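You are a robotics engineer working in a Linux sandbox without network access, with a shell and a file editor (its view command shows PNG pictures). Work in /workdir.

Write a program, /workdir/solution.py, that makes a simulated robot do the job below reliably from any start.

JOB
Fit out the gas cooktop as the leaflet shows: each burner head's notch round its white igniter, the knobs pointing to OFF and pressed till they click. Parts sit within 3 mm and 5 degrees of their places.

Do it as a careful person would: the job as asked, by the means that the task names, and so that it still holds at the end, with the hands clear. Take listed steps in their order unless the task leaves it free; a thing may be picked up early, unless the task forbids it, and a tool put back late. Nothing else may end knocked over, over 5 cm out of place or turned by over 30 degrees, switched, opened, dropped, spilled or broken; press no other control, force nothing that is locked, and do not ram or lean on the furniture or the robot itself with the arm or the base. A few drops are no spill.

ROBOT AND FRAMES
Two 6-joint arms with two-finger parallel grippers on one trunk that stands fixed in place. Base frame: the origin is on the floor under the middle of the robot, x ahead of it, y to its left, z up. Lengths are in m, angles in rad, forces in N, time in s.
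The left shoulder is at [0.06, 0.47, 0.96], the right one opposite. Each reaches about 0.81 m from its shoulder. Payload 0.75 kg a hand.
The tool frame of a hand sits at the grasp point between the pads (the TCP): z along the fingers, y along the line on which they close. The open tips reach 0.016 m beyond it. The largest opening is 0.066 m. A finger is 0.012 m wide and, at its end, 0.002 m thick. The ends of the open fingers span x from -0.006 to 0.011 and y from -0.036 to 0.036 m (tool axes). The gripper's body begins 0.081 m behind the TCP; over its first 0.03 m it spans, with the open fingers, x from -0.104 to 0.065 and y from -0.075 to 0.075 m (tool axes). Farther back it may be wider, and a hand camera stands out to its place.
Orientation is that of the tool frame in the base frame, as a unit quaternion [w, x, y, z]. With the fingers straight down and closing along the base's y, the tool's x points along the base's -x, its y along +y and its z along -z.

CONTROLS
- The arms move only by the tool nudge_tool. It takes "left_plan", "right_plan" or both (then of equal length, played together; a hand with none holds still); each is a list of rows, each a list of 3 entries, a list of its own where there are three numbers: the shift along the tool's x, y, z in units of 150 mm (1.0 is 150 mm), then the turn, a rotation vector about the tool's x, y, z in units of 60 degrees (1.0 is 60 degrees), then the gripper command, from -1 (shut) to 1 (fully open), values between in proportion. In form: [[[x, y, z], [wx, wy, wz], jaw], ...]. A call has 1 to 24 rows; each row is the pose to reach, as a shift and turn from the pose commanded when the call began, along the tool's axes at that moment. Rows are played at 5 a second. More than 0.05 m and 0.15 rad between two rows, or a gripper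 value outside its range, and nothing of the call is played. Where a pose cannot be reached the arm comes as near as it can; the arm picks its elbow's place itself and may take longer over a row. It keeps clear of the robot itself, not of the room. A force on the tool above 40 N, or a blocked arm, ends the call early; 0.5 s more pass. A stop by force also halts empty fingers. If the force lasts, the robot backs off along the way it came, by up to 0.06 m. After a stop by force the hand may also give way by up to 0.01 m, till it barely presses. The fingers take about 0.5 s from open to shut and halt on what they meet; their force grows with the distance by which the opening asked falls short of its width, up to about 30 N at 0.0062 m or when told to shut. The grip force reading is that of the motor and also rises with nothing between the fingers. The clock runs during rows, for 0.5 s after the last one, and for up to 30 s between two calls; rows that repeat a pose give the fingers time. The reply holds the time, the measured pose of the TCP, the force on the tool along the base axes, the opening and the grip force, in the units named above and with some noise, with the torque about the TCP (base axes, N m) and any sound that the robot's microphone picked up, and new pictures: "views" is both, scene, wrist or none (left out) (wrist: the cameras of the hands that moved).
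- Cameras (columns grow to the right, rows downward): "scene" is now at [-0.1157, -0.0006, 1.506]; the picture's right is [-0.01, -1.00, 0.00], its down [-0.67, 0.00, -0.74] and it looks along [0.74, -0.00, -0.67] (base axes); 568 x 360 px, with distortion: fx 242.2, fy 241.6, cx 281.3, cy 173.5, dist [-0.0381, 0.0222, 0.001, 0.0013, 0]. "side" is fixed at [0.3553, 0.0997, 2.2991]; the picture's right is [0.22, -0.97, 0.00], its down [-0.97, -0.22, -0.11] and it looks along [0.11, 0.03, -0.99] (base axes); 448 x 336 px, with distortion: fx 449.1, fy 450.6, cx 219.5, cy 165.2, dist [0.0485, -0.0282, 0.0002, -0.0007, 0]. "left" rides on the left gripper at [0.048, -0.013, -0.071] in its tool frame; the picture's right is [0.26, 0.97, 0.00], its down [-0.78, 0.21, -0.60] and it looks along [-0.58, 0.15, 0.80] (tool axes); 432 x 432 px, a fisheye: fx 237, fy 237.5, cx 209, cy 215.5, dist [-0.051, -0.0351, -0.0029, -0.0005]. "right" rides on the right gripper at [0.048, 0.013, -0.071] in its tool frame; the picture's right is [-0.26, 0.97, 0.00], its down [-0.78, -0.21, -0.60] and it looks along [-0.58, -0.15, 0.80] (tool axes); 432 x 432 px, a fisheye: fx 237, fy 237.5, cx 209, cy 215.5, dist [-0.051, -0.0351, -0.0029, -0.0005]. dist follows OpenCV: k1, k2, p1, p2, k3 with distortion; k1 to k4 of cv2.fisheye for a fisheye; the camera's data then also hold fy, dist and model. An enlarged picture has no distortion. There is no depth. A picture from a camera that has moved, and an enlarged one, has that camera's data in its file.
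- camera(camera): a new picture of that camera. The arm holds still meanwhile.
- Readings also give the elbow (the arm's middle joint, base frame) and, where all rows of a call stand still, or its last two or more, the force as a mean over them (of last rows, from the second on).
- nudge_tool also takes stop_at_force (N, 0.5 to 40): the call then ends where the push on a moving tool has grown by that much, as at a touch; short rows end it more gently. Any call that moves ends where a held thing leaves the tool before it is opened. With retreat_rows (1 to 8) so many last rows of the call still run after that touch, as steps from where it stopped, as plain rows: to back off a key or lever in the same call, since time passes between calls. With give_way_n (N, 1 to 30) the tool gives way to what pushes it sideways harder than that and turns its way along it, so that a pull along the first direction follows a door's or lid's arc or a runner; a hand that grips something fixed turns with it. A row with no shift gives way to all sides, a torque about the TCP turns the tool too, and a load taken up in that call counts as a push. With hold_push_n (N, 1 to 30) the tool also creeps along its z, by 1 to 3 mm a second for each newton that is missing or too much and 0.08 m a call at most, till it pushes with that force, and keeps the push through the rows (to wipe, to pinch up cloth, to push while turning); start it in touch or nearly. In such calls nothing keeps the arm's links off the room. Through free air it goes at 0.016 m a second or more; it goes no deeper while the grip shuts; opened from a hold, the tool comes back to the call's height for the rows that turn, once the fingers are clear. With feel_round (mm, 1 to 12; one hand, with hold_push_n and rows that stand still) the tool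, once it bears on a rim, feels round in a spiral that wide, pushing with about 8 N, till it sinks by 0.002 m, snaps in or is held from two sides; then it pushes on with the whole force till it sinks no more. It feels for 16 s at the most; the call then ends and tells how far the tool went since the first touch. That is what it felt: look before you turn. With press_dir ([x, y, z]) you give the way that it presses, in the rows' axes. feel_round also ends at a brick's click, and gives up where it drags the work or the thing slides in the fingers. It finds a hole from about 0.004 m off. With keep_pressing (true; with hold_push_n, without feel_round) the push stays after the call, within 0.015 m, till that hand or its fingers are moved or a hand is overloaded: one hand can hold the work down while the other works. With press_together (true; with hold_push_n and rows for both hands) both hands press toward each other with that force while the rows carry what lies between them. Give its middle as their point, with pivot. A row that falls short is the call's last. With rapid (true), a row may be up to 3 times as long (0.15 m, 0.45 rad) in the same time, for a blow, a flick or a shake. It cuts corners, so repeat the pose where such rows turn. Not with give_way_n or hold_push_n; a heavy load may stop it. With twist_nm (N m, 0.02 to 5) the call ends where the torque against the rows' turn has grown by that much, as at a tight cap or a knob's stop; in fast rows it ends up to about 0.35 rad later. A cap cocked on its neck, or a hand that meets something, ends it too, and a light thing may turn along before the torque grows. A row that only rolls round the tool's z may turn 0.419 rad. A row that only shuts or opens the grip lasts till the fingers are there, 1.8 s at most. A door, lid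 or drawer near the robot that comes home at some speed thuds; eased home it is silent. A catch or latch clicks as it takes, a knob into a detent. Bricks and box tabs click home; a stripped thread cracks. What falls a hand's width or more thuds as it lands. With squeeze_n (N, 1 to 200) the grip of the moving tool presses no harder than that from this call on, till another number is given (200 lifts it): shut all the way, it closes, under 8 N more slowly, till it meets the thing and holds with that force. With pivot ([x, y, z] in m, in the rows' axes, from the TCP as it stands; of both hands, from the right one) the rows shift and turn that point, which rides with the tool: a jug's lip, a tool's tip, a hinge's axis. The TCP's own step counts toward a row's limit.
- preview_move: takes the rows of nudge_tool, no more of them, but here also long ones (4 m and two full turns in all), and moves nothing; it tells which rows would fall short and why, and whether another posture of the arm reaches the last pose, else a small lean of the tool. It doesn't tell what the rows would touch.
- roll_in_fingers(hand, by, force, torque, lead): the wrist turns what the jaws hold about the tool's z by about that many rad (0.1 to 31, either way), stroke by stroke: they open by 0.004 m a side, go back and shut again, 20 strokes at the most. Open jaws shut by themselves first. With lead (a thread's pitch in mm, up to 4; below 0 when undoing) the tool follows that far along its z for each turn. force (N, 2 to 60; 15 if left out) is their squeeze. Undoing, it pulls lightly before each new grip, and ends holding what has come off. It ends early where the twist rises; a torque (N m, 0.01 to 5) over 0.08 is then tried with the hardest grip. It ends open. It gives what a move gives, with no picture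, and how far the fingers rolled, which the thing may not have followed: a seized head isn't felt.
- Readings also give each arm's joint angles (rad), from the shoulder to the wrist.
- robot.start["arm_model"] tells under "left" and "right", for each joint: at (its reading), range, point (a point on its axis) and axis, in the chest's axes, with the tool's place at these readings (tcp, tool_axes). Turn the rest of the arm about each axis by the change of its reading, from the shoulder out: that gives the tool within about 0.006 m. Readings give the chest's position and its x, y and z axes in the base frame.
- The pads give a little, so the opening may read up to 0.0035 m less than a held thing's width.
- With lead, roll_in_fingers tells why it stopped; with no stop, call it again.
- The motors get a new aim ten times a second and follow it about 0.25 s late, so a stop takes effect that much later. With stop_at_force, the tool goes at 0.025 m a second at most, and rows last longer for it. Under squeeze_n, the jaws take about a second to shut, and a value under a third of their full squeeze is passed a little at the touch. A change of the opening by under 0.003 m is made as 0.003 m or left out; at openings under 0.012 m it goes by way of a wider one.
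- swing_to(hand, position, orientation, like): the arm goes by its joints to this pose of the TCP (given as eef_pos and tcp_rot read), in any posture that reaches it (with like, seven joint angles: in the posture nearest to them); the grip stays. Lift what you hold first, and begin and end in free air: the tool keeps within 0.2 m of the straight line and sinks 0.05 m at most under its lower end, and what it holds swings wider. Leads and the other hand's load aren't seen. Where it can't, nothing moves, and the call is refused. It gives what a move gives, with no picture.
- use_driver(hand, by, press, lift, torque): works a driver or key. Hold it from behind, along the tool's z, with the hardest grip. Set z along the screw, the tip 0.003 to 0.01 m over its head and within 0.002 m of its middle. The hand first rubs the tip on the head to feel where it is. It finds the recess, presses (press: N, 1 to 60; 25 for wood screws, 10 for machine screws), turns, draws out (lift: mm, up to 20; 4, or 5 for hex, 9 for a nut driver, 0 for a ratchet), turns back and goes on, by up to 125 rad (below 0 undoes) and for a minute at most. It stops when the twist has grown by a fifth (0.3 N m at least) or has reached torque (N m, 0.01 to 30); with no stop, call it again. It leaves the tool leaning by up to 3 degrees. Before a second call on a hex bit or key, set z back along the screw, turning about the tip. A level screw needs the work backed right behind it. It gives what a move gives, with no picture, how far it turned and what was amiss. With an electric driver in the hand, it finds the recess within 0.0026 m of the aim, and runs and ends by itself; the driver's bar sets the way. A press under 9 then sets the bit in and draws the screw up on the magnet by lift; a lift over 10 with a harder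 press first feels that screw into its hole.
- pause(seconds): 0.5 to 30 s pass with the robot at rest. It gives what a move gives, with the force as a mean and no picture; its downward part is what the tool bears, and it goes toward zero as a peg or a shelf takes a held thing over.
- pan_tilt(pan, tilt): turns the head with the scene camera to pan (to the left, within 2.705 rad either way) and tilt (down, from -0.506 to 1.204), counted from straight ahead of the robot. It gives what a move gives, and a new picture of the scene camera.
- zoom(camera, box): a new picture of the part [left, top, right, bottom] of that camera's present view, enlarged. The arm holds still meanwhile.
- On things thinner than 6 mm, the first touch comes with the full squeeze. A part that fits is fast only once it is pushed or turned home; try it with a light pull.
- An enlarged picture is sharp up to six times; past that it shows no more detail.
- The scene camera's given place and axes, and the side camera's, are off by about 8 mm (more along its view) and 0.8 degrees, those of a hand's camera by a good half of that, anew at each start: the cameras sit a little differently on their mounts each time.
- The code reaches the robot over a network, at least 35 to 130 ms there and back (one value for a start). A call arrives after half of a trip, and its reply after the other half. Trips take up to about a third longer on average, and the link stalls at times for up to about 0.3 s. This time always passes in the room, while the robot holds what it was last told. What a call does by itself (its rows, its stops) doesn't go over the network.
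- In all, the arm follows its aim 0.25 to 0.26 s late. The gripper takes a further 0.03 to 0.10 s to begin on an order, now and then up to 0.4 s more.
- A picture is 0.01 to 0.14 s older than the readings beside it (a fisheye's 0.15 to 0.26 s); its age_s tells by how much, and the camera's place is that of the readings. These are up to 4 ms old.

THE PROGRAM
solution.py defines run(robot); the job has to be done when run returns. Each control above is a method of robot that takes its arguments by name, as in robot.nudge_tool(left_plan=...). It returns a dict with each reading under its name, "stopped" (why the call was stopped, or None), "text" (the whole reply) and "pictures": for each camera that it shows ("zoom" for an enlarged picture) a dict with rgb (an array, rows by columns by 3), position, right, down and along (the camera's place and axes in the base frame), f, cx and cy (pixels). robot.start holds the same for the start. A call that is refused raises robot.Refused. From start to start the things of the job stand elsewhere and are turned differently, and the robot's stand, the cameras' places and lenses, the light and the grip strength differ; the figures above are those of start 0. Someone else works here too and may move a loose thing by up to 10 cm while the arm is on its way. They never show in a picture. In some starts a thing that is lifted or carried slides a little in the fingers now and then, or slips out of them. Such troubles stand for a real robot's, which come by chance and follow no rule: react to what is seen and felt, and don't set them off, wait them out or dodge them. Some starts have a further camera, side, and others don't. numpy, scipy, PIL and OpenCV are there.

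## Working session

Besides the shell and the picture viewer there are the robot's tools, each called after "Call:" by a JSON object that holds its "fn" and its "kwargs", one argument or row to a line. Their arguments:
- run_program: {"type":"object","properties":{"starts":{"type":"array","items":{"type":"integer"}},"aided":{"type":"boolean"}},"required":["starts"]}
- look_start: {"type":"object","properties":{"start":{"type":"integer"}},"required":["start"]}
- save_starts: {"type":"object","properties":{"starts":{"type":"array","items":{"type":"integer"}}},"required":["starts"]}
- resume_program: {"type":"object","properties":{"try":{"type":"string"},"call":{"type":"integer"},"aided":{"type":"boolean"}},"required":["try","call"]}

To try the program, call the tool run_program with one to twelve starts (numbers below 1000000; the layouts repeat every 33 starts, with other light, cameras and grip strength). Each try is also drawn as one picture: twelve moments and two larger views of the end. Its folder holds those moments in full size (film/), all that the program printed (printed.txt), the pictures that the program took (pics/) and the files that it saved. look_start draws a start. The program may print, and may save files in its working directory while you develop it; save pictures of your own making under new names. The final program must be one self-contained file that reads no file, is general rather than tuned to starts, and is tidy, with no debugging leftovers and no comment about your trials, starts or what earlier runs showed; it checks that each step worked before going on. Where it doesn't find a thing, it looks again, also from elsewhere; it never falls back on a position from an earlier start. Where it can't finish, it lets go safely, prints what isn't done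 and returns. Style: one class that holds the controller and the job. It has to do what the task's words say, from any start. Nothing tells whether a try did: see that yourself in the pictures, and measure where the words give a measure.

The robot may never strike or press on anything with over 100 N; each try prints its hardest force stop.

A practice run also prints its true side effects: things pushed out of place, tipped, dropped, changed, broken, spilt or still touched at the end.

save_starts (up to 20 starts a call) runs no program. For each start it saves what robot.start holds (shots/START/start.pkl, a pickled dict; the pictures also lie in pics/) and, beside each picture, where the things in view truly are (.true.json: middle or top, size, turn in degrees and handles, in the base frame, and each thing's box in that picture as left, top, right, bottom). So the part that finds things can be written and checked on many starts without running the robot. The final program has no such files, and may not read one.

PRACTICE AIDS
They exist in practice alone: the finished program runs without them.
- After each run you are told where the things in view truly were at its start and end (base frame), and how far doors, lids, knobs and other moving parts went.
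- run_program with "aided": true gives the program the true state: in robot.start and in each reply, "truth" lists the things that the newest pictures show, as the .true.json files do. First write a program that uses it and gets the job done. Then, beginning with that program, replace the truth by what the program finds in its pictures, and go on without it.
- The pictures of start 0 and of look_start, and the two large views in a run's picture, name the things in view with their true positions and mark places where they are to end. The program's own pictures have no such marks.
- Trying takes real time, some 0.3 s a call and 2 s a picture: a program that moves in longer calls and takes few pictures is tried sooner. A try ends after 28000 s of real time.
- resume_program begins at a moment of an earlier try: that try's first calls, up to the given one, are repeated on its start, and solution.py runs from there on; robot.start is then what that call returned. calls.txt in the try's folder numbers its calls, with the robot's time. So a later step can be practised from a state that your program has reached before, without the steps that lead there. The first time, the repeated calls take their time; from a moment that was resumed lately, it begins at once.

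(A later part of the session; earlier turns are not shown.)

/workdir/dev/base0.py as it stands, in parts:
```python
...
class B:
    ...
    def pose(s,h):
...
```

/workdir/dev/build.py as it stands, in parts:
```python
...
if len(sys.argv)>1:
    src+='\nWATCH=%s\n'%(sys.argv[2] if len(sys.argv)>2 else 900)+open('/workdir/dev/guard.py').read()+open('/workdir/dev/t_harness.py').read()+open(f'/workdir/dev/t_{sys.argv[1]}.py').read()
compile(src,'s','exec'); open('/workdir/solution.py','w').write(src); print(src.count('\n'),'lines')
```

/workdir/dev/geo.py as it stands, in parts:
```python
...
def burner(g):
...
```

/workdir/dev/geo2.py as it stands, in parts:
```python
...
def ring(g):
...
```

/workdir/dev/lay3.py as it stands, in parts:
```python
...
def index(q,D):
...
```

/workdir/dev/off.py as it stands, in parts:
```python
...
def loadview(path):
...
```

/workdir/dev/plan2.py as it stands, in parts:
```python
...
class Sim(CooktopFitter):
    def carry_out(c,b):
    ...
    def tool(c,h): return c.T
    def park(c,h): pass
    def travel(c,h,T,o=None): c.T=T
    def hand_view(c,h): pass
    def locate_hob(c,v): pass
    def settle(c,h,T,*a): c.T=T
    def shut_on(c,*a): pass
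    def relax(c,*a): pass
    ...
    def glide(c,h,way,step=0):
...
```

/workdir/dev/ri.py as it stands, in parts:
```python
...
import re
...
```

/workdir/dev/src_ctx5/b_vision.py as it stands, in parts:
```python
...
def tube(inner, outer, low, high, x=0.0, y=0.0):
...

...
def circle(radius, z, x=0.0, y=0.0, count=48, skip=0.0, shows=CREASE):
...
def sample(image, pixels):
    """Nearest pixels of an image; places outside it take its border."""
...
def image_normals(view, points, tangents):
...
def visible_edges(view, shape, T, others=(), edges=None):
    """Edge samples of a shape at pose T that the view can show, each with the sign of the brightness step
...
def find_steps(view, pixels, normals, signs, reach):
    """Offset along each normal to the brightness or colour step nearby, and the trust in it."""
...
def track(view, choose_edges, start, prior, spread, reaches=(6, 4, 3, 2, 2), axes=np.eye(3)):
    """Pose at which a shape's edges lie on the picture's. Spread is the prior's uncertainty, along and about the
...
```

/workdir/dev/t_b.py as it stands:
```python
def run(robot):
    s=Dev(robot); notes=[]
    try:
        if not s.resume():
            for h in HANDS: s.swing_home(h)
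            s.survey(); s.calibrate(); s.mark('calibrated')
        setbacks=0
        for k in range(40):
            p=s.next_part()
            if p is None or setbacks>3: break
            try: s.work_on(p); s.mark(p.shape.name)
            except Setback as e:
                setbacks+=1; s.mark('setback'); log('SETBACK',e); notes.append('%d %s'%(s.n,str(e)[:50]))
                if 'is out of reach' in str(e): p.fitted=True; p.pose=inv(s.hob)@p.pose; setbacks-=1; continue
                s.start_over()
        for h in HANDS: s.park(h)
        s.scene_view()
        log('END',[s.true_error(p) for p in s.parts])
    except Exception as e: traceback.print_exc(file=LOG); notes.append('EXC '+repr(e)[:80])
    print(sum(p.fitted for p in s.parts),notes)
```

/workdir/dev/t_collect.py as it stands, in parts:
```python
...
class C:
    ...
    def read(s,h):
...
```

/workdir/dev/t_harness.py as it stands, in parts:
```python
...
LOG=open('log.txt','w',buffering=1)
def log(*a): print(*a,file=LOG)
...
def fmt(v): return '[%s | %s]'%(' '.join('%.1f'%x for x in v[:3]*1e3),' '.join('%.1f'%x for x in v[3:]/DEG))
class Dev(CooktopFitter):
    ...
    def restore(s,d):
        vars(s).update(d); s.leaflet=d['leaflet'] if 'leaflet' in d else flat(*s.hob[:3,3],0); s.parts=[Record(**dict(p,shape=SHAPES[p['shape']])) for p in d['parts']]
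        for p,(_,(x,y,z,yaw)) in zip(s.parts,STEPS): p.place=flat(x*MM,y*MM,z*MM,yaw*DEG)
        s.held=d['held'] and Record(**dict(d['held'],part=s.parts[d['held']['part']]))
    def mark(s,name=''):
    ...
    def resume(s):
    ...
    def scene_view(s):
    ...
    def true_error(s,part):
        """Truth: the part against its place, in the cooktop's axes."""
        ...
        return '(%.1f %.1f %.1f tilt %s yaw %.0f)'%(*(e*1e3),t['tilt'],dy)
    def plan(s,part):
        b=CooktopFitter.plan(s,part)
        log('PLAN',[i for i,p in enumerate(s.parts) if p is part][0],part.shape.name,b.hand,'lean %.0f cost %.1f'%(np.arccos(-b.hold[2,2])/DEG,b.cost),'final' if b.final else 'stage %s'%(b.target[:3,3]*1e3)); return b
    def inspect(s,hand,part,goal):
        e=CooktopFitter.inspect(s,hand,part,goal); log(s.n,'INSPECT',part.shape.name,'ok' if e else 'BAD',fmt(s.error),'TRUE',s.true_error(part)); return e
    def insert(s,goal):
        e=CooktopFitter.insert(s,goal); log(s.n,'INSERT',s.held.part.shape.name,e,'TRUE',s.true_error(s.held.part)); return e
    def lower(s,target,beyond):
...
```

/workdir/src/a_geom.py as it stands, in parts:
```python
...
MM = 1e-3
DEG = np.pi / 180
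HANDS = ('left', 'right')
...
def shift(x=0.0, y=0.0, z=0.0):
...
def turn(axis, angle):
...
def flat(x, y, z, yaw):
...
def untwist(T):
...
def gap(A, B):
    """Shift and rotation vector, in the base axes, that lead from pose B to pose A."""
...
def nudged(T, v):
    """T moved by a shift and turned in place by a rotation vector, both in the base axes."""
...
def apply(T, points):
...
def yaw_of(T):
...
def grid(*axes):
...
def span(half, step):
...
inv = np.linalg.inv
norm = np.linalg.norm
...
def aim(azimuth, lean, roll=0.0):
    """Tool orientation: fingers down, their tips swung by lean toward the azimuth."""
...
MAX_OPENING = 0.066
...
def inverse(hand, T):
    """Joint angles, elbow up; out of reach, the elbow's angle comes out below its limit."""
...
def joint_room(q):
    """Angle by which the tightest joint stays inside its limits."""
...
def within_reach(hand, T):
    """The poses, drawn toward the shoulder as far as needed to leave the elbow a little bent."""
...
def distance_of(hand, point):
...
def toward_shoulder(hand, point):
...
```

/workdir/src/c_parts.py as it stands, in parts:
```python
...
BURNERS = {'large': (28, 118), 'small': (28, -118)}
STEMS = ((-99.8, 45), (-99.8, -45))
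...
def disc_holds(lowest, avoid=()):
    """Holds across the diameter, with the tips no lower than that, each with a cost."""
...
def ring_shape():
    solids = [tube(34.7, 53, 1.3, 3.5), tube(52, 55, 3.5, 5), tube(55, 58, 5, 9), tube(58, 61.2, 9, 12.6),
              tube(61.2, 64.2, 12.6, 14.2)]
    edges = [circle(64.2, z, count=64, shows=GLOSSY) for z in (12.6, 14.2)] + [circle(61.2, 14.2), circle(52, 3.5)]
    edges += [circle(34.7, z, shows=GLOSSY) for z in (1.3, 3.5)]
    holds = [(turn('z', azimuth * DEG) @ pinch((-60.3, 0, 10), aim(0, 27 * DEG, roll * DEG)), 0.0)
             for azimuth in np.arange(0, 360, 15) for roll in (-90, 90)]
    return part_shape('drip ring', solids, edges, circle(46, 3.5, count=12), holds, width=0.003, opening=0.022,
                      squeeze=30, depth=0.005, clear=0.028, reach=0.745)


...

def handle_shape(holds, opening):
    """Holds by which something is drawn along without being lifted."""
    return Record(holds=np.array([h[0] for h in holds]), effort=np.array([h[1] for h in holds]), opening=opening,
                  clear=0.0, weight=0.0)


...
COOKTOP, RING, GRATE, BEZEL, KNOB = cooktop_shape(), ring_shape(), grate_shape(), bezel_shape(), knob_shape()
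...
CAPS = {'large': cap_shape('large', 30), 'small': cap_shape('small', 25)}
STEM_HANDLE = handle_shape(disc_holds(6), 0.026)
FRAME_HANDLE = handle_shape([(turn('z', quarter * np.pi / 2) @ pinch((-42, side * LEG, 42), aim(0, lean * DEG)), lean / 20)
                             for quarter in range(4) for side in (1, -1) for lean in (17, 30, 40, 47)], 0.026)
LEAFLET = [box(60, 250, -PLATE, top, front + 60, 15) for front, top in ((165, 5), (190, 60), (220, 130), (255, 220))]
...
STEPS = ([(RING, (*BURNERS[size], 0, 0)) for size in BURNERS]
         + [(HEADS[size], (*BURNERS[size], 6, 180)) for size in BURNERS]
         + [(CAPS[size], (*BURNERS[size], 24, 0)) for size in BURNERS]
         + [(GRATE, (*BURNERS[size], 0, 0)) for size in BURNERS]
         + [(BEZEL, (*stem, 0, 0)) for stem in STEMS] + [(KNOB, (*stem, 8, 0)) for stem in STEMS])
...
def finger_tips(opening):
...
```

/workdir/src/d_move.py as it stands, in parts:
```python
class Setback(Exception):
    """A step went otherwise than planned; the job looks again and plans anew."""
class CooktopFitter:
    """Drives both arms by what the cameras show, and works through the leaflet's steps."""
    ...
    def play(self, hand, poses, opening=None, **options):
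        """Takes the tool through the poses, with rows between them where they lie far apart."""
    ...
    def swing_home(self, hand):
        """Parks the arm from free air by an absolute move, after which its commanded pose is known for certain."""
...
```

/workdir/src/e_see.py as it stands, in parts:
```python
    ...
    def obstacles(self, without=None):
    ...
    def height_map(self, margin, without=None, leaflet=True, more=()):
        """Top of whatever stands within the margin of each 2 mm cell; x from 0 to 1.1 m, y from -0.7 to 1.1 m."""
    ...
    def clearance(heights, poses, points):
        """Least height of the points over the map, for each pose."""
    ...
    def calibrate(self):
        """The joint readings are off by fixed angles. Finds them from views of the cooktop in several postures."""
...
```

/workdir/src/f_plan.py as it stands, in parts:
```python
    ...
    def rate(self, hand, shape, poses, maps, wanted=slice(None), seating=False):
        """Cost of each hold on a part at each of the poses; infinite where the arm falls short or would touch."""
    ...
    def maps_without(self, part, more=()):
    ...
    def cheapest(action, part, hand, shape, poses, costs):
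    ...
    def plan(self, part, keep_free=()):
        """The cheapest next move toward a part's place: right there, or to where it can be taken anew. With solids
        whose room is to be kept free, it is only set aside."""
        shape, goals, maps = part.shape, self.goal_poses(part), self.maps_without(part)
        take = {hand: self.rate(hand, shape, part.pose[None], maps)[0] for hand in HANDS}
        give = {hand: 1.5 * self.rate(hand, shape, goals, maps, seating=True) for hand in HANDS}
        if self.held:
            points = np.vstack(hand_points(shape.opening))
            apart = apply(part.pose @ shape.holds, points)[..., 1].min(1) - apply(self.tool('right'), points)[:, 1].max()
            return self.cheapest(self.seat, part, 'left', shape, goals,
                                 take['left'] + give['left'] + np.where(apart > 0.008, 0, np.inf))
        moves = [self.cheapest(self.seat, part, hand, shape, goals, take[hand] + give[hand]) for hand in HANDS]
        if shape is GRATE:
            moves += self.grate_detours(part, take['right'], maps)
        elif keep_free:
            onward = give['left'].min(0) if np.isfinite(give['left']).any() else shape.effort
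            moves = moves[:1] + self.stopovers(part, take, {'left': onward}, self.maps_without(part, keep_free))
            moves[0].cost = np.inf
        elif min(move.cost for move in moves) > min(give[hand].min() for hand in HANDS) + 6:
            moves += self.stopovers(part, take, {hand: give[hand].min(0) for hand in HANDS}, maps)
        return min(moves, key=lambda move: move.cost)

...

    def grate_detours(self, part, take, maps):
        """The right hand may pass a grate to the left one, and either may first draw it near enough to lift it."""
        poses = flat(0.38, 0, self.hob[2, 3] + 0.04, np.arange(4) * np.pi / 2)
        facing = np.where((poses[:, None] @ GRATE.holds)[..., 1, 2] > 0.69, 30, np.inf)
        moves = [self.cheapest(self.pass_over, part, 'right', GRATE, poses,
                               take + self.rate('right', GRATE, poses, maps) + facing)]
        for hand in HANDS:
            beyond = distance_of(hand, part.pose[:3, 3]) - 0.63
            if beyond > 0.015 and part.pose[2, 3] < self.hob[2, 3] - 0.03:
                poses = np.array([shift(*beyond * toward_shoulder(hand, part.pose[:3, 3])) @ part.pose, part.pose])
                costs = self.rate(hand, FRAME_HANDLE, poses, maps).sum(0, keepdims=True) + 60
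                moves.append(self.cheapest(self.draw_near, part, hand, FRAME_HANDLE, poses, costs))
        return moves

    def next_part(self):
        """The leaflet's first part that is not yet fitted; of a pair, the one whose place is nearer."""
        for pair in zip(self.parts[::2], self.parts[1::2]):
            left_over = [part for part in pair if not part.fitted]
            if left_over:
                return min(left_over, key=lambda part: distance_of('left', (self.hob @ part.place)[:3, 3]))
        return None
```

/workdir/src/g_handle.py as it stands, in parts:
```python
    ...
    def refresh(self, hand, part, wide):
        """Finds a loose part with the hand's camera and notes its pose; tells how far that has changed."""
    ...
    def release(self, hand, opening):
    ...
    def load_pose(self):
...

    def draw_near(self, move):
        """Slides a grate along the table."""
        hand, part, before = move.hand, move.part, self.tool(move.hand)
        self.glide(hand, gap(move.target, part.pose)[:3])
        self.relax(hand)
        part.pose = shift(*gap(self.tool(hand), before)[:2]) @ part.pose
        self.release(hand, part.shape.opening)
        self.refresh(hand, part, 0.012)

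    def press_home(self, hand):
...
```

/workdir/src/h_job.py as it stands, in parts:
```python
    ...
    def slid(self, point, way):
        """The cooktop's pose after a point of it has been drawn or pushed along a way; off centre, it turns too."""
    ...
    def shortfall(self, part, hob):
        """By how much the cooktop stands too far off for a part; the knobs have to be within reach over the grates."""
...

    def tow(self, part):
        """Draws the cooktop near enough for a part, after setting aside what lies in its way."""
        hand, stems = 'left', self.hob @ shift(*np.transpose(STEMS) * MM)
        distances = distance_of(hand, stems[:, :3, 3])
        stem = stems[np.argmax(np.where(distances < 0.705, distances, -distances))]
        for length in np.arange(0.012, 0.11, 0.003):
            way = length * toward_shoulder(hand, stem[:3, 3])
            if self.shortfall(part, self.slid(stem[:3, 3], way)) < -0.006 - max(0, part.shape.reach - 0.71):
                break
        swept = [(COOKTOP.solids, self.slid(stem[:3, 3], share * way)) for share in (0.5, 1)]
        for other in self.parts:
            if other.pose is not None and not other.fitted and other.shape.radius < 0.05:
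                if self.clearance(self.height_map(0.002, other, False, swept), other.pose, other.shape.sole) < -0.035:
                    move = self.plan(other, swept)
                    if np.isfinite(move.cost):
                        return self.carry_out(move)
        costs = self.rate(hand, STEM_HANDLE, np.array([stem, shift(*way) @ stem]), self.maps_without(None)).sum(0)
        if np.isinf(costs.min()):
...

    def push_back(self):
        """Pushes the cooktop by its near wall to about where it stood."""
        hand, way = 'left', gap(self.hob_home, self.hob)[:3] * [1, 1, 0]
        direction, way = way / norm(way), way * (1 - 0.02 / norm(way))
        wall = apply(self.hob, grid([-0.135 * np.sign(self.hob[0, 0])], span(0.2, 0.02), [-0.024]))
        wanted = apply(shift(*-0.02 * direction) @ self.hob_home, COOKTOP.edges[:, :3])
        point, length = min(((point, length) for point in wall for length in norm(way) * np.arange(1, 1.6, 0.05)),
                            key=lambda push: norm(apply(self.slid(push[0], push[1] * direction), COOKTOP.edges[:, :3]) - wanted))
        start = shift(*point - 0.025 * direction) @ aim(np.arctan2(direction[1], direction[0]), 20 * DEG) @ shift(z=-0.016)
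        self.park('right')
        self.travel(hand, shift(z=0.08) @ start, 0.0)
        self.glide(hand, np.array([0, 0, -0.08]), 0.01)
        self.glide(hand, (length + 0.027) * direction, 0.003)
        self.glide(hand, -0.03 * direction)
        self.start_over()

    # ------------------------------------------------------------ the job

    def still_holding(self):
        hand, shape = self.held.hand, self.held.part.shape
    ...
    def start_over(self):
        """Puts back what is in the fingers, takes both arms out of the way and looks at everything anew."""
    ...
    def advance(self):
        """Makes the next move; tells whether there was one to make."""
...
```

```bash
cd /workdir; python3 - <<'E'
def sub(f,a,b,n=1):
    s=open(f).read(); assert a in s,(f,a); open(f,'w').write(s.replace(a,b,n))
s=open('src/f_plan.py').read()
a=s.index('    def grate_detours('); b=s.index('    def next_part(')
s=s[:a]+'''    def grate_detours(self, part, take, give, maps):
        """The right hand may pass a grate to the left one, and either may first slide it to where it can be lifted."""
        meetings = flat(0.38, 0, self.hob[2, 3] + 0.04, np.arange(4) * np.pi / 2)
        facing = (meetings[:, None] @ GRATE.holds)[..., 1, 2] > 0.69
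        offer = self.rate('right', GRATE, meetings, maps) + np.where(facing, 30, np.inf)
        moves = [self.cheapest(self.pass_over, part, 'right', GRATE, meetings, take['right'] + offer)]
        if part.pose[2, 3] < self.hob[2, 3] - 0.03:
            for hand, onward in zip(HANDS, (give['left'].min(0), offer.min(0))):
                length, angle = grid(np.arange(0, 0.16, 0.015), span(40, 10) * DEG).T
                way = np.outer(toward_shoulder(hand, part.pose[:3, 3]), length)
                poses, halfway = (shift(*way * share) @ part.pose @ turn('z', angle * share) for share in (1, 0.5))
                touching = np.minimum(*(self.clearance(maps[0], T, GRATE.sole) for T in (poses, halfway))) < -0.001
                rest = (self.rate(hand, GRATE, poses, maps) + onward).min(1) + 10 * length + 4 * angle ** 2 + 20 * touching
                costs = self.rate(hand, FRAME_HANDLE, poses, maps) + self.rate(hand, FRAME_HANDLE, part.pose[None], maps)
                moves.append(self.cheapest(self.slide, part, hand, FRAME_HANDLE, poses, costs / 2 + rest[:, None] + 60))
        return moves

'''+s[b:]
s=s.replace("self.grate_detours(part, take['right'], maps)","self.grate_detours(part, take, give, maps)")
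open('src/f_plan.py','w').write(s)
sub('src/g_handle.py','''    def draw_near(self, move):
        """Slides a grate along the table."""
        hand, part, before = move.hand, move.part, self.tool(move.hand)
        self.glide(hand, gap(move.target, part.pose)[:3])
        self.relax(hand)
        part.pose = shift(*gap(self.tool(hand), before)[:2]) @ part.pose
        self.release(hand, part.shape.opening)
        self.refresh(hand, part, 0.012)
''','''    def slide(self, move):
        """Slides a grate along the table."""
        hand, part = move.hand, move.part
        way, hold = gap(move.target, part.pose), inv(part.pose) @ self.target[hand]
        self.play(hand, [nudged(part.pose, way * share) @ hold for share in np.linspace(0, 1, 18)])
        self.relax(hand)
        there = self.tool(hand) @ inv(hold)
        part.pose = flat(*there[:2, 3], part.pose[2, 3], yaw_of(there))
        self.release(hand, part.shape.opening)
        self.refresh(hand, part, 0.012)
''')
s=open('src/h_job.py').read()
a=s.index('    def push_back('); b=s.index('    # ------------------------------------------------------------ the job')
s=s[:a]+'''    def push_back(self):
        """Pushes the cooktop by its near wall to about where it stood."""
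        hand, way = 'left', gap(self.hob_home, self.hob)[:3] * [1, 1, 0]
        direction, rim, pushes = way / norm(way), COOKTOP.edges[:, :3], []
        wanted = apply(shift(*-0.02 * direction) @ self.hob_home, rim)
        for side, lean, length in grid(span(0.2, 0.02), [12 * DEG, 20 * DEG], np.arange(0.01, 0.2, 0.005)):
            point = (self.hob @ shift(-0.135 * np.sign(self.hob[0, 0]), side, -0.024))[:3, 3]
            start = shift(*point - 0.025 * direction) @ aim(np.arctan2(way[1], way[0]), lean) @ shift(z=-0.016)
            miss = norm(apply(self.slid(point, length * direction), rim) - wanted, axis=1).max()
            pushes.append((miss - min(joint_room(inverse(hand, start)), 0) - 0.01 * lean, start, length))
        _, start, length = min(pushes, key=lambda push: push[0])
        self.park('right')
        self.travel(hand, shift(z=0.08) @ start, 0.0)
        self.glide(hand, np.array([0, 0, -0.08]), 0.01)
        self.glide(hand, (length + 0.027) * direction, 0.003)
        self.glide(hand, -0.03 * direction)
        self.start_over()

'''+s[b:]
open('src/h_job.py','w').write(s)
sub('dev/plan2.py','draw_near','slide')
E
timeout 500 python3 dev/plan2.py $(seq 0 19) | sed 's/ rL27.2//; s/ c[LR][0-9]*\/[0-9]*>\?//g'; cat > dev/ri2.py <<'E'
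exec(open('/workdir/dev/off.py').read())
import re
V=[]
for r in sorted(glob.glob('/workdir/runs/02[48]_start*')):
    for n,tr in re.findall(r'^(\d+) INSPECT drip ring.*TRUE (.*tilt 0)',open(r+'/log.txt').read(),re.M):
        c,v=loadview(f'{r}/view_{n}.pkl'); T=v.tool
        i=int(np.argmin([norm((c.hob@c.parts[i].place)[:2,3]-T[:2,3]) for i in (0,1)])); p=c.parts[i]; goal=flat(STEPS[i][1][0]*MM,STEPS[i][1][1]*MM,0,0)
        v.in_hand=[(p.shape.solids,c.hob@goal)]; G=c.locate_hob(v).pose@goal; others=c.obstacles(p)
        E=RING.edges[np.abs(norm(RING.edges[:,:2],axis=1)-0.052)>1e-4]
        f=track(v,lambda T:visible_edges(v,RING,T,others,E),G,G,[0.01,0.01,0.0003,0.002,0.002,0.1]); V.append((v,f.pose,others))
for z in (1.5,2.5,3.5,4.5,5.5,7,9,11,12.6,14.2):
    row=[]
    for r in np.arange(47,66,1.):
        s=[]
        for v,T,o in V:
            e=circle(r,z); P=apply(T,e[:,:3]); px,nm=image_normals(v,P,e[:,3:6]@T[:3,:3].T); ok=sample(v.valid,px)>0
            off,tr=find_steps(v,px[ok],nm[ok],np.zeros(ok.sum()),2); s.append(((np.abs(off)<0.7)*tr).mean())
        row.append('%2.0f'%(100*np.mean(s)))
    print('%4.1f'%z,*row)
print('    ',*range(47,66))
E
timeout 200 python3 dev/ri2.py
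```

```text
0  rR27/3 hL9/4 hL30/6 gL17/2 TOW36(L9) gR45/7P gL35/8 bL0/1 bR9/5> bL9/1 kL9/2 kL0/1 2s
1  rR27/6^> rL27/2 hL9/2 hL24/4 gL9/1 TOW12(L9) gR30/10D gR45/7P gL35/7 bL0/1 bL35/6 kL0/1 kL0/1 1s
2  rR27/6 hL0/1 hL17/3 gL24/6 gR45/7P gL35/7 bL0/1 bL9/2 kL0/1 kL0/1 1s
3  rR27/2 hL17/2 hL35/8 gL40/11 TOW54(L9) gR17/8D gR45/6P gL35/7 bL0/1 bL24/4 kL0/1 kL0/1 PUSH45 room 0.17 -> [-16.  14.   0.] 1s
4  rR27/3 hL0/2 hR0/7> hL17/3 TOW48(L35) gL24/3 gR45/9P gL35/5 bL17/3 bL30/8 kL18/7> kL17/2 kL24/4 PUSH30 room 0.09 -> [-16.   8.   0.] 2s
5  hL0/4> TOW72(L17) rR27/3 hL24/8> hL17/3 hL40/10 gL30/4 kL0/5> kL9/5> TOW48(L9) gR17/10D gR45/7P gL35/6 bL0/1 bR0/9> bL24/5 kL0/1 kL0/1 PUSH105 room 0.07 -> [-18.  15.   0.] 6s
6  rL27/3 hL0/1 hL9/3 gL0/1 gR17/8D gR45/7P gL35/5 bL0/1 bL0/2 kL0/1 kL9/3 1s
7  rR27/6^> rL27/2 hL9/3 hL30/6 gL17/4D gL9/1 TOW24(L9) gR17/9D gR45/7P gL35/8 bL9/2 bR17/6> bL9/1 kL0/1 kL30/5 2s
8  rR27/5 hL0/2 hL24/4 gL9/1 gR45/8P gL35/8 bL0/2 bL17/3 kL0/1 kL0/1 1s
9  rL27/4 hL0/2 hL9/2 gL17/2 gR50/11P gL35/5 bL9/2 bL17/3 kL0/1 kL0/1 1s
10  rR27/3 hL9/3 hL30/7 gL24/4 kL0/5> TOW30(L9) gR30/10D gR45/7P gL35/8 bL0/1 bR17/5> bL9/1 kL0/1 kL0/1 3s
11  rR27/3 hL9/4 TOW15(L9) hL35/8 gL24/6 TOW54(L9) gR17/8D gR45/7P gL35/8 bL0/1 bR0/5> bL9/2 kL0/1 kL18/7> kL0/1 PUSH60 room 0.13 -> [-14.  13.  -0.] 3s
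12  rR27/6^> rL27/2 hL9/3 hL30/6 gL30/5D gL9/1 TOW33(L9) gR50/11P gL35/7 bL0/1 bR9/5> bL9/1 kL0/1 kL0/1 2s
13  rR27/3 hL9/3 hL30/6 gL17/4D gL9/2 kL0/5> TOW39(L9) gR17/9D gR45/7P gL35/8 bL0/1 bR9/5> bL9/2 kL0/1 kL0/1 4s
14  rR27/6^> rL27/2 hL17/4 hL35/6 gL17/3 kL0/5> TOW48(L9) gR17/10D gR45/7P gL35/7 bL0/1 bR17/6> bL9/1 kL0/1 kL0/1 3s
15  rR27/6^> rL27/2 hL9/2 hL30/5 gL17/2 TOW18(L9) gR17/9D gR45/7P gL35/7 bL0/1 bR9/5> bL9/1 kL0/1 kL0/1 2s
16  rR27/2 hL9/2 SETBACK the cooktop is out of reach 1s
17  hL24/8> TOW66(L17) rR27/2 hL17/2 hL35/8 gL30/27D gL17/2 kL9/5> TOW48(L9) gR17/10D gR45/7P gL35/7 bL0/2 bR9/9> bL24/5 kL0/1 kL9/2 PUSH100 room 0.08 -> [-18.  15.  -0.] 6s
18  rR27/3 hR0/6> hL17/2 TOW36(L9) hL0/10> hL35/6 gL30/7 TOW51(L9) gR45/6P gL35/7 bL0/1 bL35/6 kL35/8> kL0/1 kL9/2 PUSH75 room 0.08 -> [-15.  13.  -0.] 3s
19  rR27/6^> rL27/2 hL9/4 hL35/8 gL9/2 kL0/5> TOW57(L9) gR45/9P gL35/7 bL0/1 bL35/7 kL0/1 kL0/1 PUSH50 room 0.19 -> [-16.  12.   0.] 2s
 1.5  2  1  3  5  6  7  9  9 25 29 30 26 15  7 13 15 15 13 13
 2.5  2  4  5  6  7  8  4  5 26 51 24  9 11  8 11 15 16 14 15
 3.5  5  5  5  6  7  5  2  9 52 38  6  9  7 10  9 13 16 17 16
 4.5  4  4  5  5  4  4 12 26 36 23  8  6  9 12  8 13 16 16 17
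 5.5  4  4  4  3  7 16 21 14 22 25  5  6 11  6 12 10 16 17 18
 7.0  3  4  8 15 16 12  7 10 12 14 11  8  7  9 10 10 14 17 20
 9.0 13 12 11  6  5  4  8 10  8  9  9  5 10  9 12 12 19 17 23
11.0  9  5  3  3  5  6  6  6  6  5  5  8  3 14 11 18 17 22 27
12.6  4  3  4  5  5  4  5  5  4  4  5  4  5  2 32 25 17 30 34
14.2  5  4  4  3  4  4  3  4  3  4  5  4  5 10 60  7 11 80 35
     47 48 49 50 51 52 53 54 55 56 57 58 59 60 61 62 63 64 65
```

```bash
cd /workdir; python3 - <<'E'
def sub(f,a,b,n=1):
    s=open(f).read(); assert a in s,(f,a); open(f,'w').write(s.replace(a,b,n))
sub('src/c_parts.py','''    solids = [tube(34.7, 53, 1.3, 3.5), tube(52, 55, 3.5, 5), tube(55, 58, 5, 9), tube(58, 61.2, 9, 12.6),
              tube(61.2, 64.2, 12.6, 14.2)]''','''    solids = [tube(34.7, 56, 1.3, 3), tube(56.5, 59, 4, 8), tube(59, 61.5, 8, 12.6), tube(61.2, 64.2, 12.6, 14.2)]''')
sub('src/c_parts.py','circle(52, 3.5)]','circle(55.7, 3)]')
sub('src/c_parts.py','for z in (1.3, 3.5)]','for z in (1.3, 3)]')
sub('src/c_parts.py','def handle_shape(holds, opening):','def handle_shape(holds, width, opening):')
sub('src/c_parts.py','''effort=np.array([h[1] for h in holds]), opening=opening,
                  clear=0.0, weight=0.0)''','''effort=np.array([h[1] for h in holds]), width=width,
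                  opening=opening, clear=0.0, weight=0.0)''')
sub('src/c_parts.py','STEM_HANDLE = handle_shape(disc_holds(6), 0.026)','STEM_HANDLE, BURNER_HANDLE = handle_shape(disc_holds(6), 0.006, 0.026), handle_shape(disc_holds(6), 0.049, MAX_OPENING)')
sub('src/c_parts.py','for lean in (17, 30, 40, 47)], 0.026)','for lean in (17, 30, 40, 47)], 0.008, 0.026)')
s=open('src/h_job.py').read()
a=s.index('    def tow('); b=s.index('    def push_back(')
s=s[:a]+'''    def plan_tow(self, part):
        """Where to take hold of the cooktop and which way to draw it: by the farthest stem within easy reach,
        else by the small burner."""
        stems = sorted(self.hob @ shift(*np.transpose(STEMS) * MM), key=lambda T: -distance_of('left', T[:3, 3]))
        places = stems + [self.hob @ shift(*np.array(BURNERS['small']) * MM)]
        for place, handle, most in zip(places, (STEM_HANDLE, STEM_HANDLE, BURNER_HANDLE), (0.11, 0.045, 0.07)):
            point = place[:3, 3]
            for way in np.outer(np.arange(0.012, most, 0.003), toward_shoulder('left', point)):
                if self.shortfall(part, self.slid(point, way)) < -0.006 - max(0, part.shape.reach - 0.71):
                    break
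            costs = self.rate('left', handle, np.array([place, shift(*way) @ place]), self.maps_without(None)).sum(0)
            if distance_of('left', point) < 0.705 and np.isfinite(costs.min()):
                return point, way, handle, inv(self.hob) @ place @ handle.holds[np.argmin(costs)]
        raise Setback('the cooktop is out of reach')

    def tow(self, part):
        """Draws the cooktop near enough for a part, after setting aside what lies in its way."""
        hand, (point, way, handle, hold) = 'left', self.plan_tow(part)
        swept = [(COOKTOP.solids, self.slid(point, share * way)) for share in (0.5, 1)]
        for other in self.parts:
            if other.pose is not None and not other.fitted and other.shape.radius < 0.05:
                if self.clearance(self.height_map(0.002, other, False, swept), other.pose, other.shape.sole) < -0.035:
                    move = self.plan(other, swept)
                    if np.isfinite(move.cost):
                        return self.carry_out(move)
        self.park('right')
        self.travel(hand, within_reach(hand, shift(z=0.045) @ self.hob @ hold), handle.opening)
        self.locate_hob(self.hand_view(hand))
        self.settle(hand, self.hob @ hold, finger_tips(handle.opening), 0.0015, 0.025)
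        self.shut_on(hand, 'cooktop', handle.width, 200)
        self.glide(hand, way * (1 + 0.005 / norm(way)), 0.003)
        self.relax(hand)
        return self.start_over()

'''+s[b:]
open('src/h_job.py','w').write(s)
sub('dev/t_harness.py',"        s.held=d['held'] and","        if s.hob_home is None: s.hob_home=s.hob\n        s.held=d['held'] and")
sub('dev/t_harness.py',"""    def plan(s,part):
        b=CooktopFitter.plan(s,part)
        log('PLAN',[i for i,p in enumerate(s.parts) if p is part][0],part.shape.name,b.hand,'lean %.0f cost %.1f'%(np.arccos(-b.hold[2,2])/DEG,b.cost),'final' if b.final else 'stage %s'%(b.target[:3,3]*1e3)); return b""",
"""    def carry_out(s,b):
        log('PLAN',[i for i,p in enumerate(s.parts) if p is b.part][0],b.part.shape.name,b.hand,'lean %.0f cost %.1f'%(np.arccos(-b.hold[2,2])/DEG,b.cost),b.action.__name__,b.part.pose[:3,3]*1e3,b.target[:3,3]*1e3); CooktopFitter.carry_out(s,b)
    def plan_tow(s,p):
        r=CooktopFitter.plan_tow(s,p); log('PLAN tow',r[0]*1e3,r[1]*1e3); return r
    def survey(s):
        H=s.hob; CooktopFitter.survey(s); log(s.n,'SURVEY',H is not None and fmt(gap(s.hob,H)),'missing',[p.shape.name for p in s.parts if p.pose is None])
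    def lift(s,m):
        CooktopFitter.lift(s,m); log(s.n,'LIFTED grip vs plan',fmt(gap(s.held.grip,inv(m.hold))))""")
sub('dev/t_harness.py',"""    def insert(s,goal):
        e=CooktopFitter.insert(s,goal); log(s.n,'INSERT',s.held.part.shape.name,e,""","""    def insert(s,goal,aside):
        e=CooktopFitter.insert(s,goal,aside); log(s.n,'INSERT',s.held.part.shape.name,e,fmt(untwist(inv(s.hob@goal)@s.load_pose())),""")
open('dev/t_b.py','w').write('''def run(robot):
    s=Dev(robot); notes=[]
    try:
        if not s.resume():
            for h in HANDS: s.swing_home(h)
            s.survey(); s.calibrate(); s.mark('calibrated')
        setbacks=0; lost=False
        for k in range(45):
            if setbacks>4: break
            try:
                if lost: s.start_over(); lost=False
                if not s.advance(): break
                s.mark()
            except Setback as e:
                setbacks+=1; lost=True; s.mark('setback'); log('SETBACK',e); notes.append('%d %s'%(s.n,str(e)[:50]))
        for h in HANDS: s.park(h)
        s.scene_view()
        log('END',[s.true_error(p) for p in s.parts])
    except Exception as e: traceback.print_exc(file=LOG); notes.append('EXC '+repr(e)[:80])
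    print(sum(p.fitted for p in s.parts),notes)
''')
E
timeout 500 python3 dev/plan2.py 4 16 5; timeout 100 python3 dev/ri.py | cut -c1-88; python3 dev/build.py b 2400
```

```text
4  rL27/2 rR27/3 hL0/2 hR0/7> hL17/3 cL9/1 cL17/3 TOW48(L35) gL24/3 gR45/9P gL35/5 bL17/3 bL30/8 kL18/7> kL17/2 kL24/4 PUSH30 room 0.09 -> [-16.   8.   0.] 2s
16  rL27/2 rR27/2 hL9/2 cL0/13> TOW63(L9) hR40/7 cL9/2 cL35/6 bL0/8> kL9/13> kL0/8> TOW42(L30) TOW42(L35) gL30/5D gL9/2 gR17/9D gR45/7P gL35/6 bL9/2 bR0/11> bL24/7 kL9/2 kL24/4 PUSH105 room 0.00 -> [-16.   8.  15.] 5s
5  rL27/2 hL0/4> TOW72(L17) rR27/3 hL24/8> hL17/3 hL40/10 cL17/3 cR45/9 gL30/4 kL0/5> kL9/5> TOW48(L9) gR17/10D gR45/7P gL35/6 bL0/1 bR0/9> bL24/5 kL0/1 kL0/1 PUSH105 room 0.07 -> [-18.  15.   0.] 6s
024_start0 60 (0.3 1.6 0.0 tilt 0 yaw 0) [0.8 0.4 0.0 | -0.3 0.6 0.0] 0.68 89 [0.7 0.4 0
024_start0 83 (-0.7 -1.6 0.0 tilt 0 yaw 0) [-0.8 -1.4 0.2 | 0.2 0.2 -0.0] 0.68 96 [-0.8 
024_start1 75 (0.8 -0.3 0.0 tilt 0 yaw 0) [0.3 0.1 0.4 | -0.0 0.1 0.0] 0.80 113 [0.3 0.1
024_start1 99 (1.1 -0.6 0.0 tilt 0 yaw 0) [1.8 0.8 0.4 | -0.1 -0.0 0.0] 0.88 123 [1.8 0.
024_start2 62 (0.2 1.5 0.0 tilt 0 yaw 0) [0.2 0.7 0.5 | -0.2 0.2 0.0] 0.76 104 [0.2 0.7 
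024_start2 86 (0.4 -1.5 0.0 tilt 0 yaw 0) [0.9 0.4 0.0 | -0.2 -0.1 0.0] 0.78 109 [0.9 0.
024_start3 60 (1.9 1.7 0.0 tilt 0 yaw 0) [0.8 0.6 -0.1 | 0.3 0.0 0.0] 0.77 99 [0.8 0.5 -
024_start3 83 (0.1 -0.4 0.0 tilt 0 yaw 0) [0.4 0.1 0.3 | 0.0 0.1 0.0] 0.80 110 [0.4 0.1 
028_start0 56 (1.0 1.0 0.0 tilt 0 yaw 0) [0.3 0.8 0.0 | -0.3 0.4 0.0] 0.69 89 [0.4 0.8 0
028_start0 80 (1.0 -1.0 0.0 tilt 0 yaw 0) [0.0 -0.9 0.1 | 0.3 0.2 -0.0] 0.73 99 [0.0 -0.
028_start1 85 (1.5 -0.9 0.0 tilt 0 yaw 0) [0.2 0.1 0.4 | -0.1 0.2 0.0] 0.83 112 [0.1 0.1
028_start1 111 (-2.1 -1.3 0.0 tilt 0 yaw 0) [-1.2 -0.1 0.2 | -0.1 -0.1 -0.0] 0.88 121 [-
028_start2 66 (8.1 5.7 3.0 tilt 3 yaw 0) [6.1 5.3 3.1 | -1.5 2.6 -0.0] 0.79 126 [6.0 5.3
028_start2 92 (1.8 -2.1 0.0 tilt 0 yaw 0) [0.4 -1.1 0.1 | 0.0 -0.1 -0.0] 0.76 104 [0.4 -
028_start2 124 (2.2 1.0 3.0 tilt 3 yaw 0) [1.1 1.5 2.6 | -1.9 1.8 -0.0] 0.85 121 [1.1 1.
028_start3 54 (1.6 1.0 0.0 tilt 0 yaw 0) [-0.2 0.3 0.1 | -0.5 0.2 0.0] 0.72 95 [-0.2 0.3
028_start3 80 (-0.2 0.0 0.0 tilt 0 yaw 0) [-0.2 -0.4 0.5 | -0.4 0.6 0.0] 0.71 94 [-0.2 -
1559 lines
```

Call:
{"fn": "resume_program", "kwargs": {
  "try": "028_start0",
  "call": 194,
  "aided": true
}}

```text
start 0: the program ran to its end; ended at 663 s after 223 calls; force stops 0; side effects: none; picture: runs/035_start0/film.png
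truly, at the start (base frame, m): gas cooktop middle [0.57, 0.16, 0.777], turned -90.0 degrees; drip ring middle [0.449, 0.623, 0.747], turned -31.0 degrees; large burner head middle [0.376, -0.051, 0.752], turned 12.0 degrees; large burner cap middle [0.372, 0.239, 0.747], turned -180.0 degrees; burner grate middle [0.647, 0.569, 0.765], turned -84.0 degrees; knob bezel middle [0.368, 0.464, 0.744], turned -73.0 degrees; drip ring middle [0.436, -0.292, 0.747], turned 1.0 degrees; small burner head middle [0.372, 0.353, 0.752], turned 156.0 degrees; small burner cap middle [0.372, 0.059, 0.747], turned -93.0 degrees; burner grate middle [0.66, -0.257, 0.765], turned 43.0 degrees; knob bezel middle [0.462, -0.168, 0.744], turned -98.0 degrees; control knob middle [0.46, 0.458, 0.752], turned -98.0 degrees; control knob middle [0.366, 0.156, 0.752], turned 108.0 degrees
truly, at the end (base frame, m): gas cooktop middle [0.549, 0.173, 0.777], turned -95.0 degrees; drip ring middle [0.589, 0.287, 0.793], turned -110.0 degrees; large burner head middle [0.587, 0.287, 0.804], turned -95.0 degrees; large burner cap middle [0.587, 0.288, 0.817], turned 85.0 degrees; burner grate middle [0.588, 0.287, 0.811], turned -95.0 degrees; knob bezel middle [0.454, 0.227, 0.79], turned -124.0 degrees; drip ring middle [0.567, 0.053, 0.793], turned 105.0 degrees; small burner head middle [0.566, 0.052, 0.804], turned -97.0 degrees; small burner cap middle [0.567, 0.052, 0.817], turned -142.0 degrees; burner grate middle [0.566, 0.053, 0.811], turned 175.0 degrees; knob bezel middle [0.446, 0.137, 0.79], turned -98.0 degrees; control knob middle [0.453, 0.227, 0.807], turned -95.0 degrees; control knob middle [0.445, 0.137, 0.807], turned -95.0 degrees
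12 ['379 the knob is not where it was']
```

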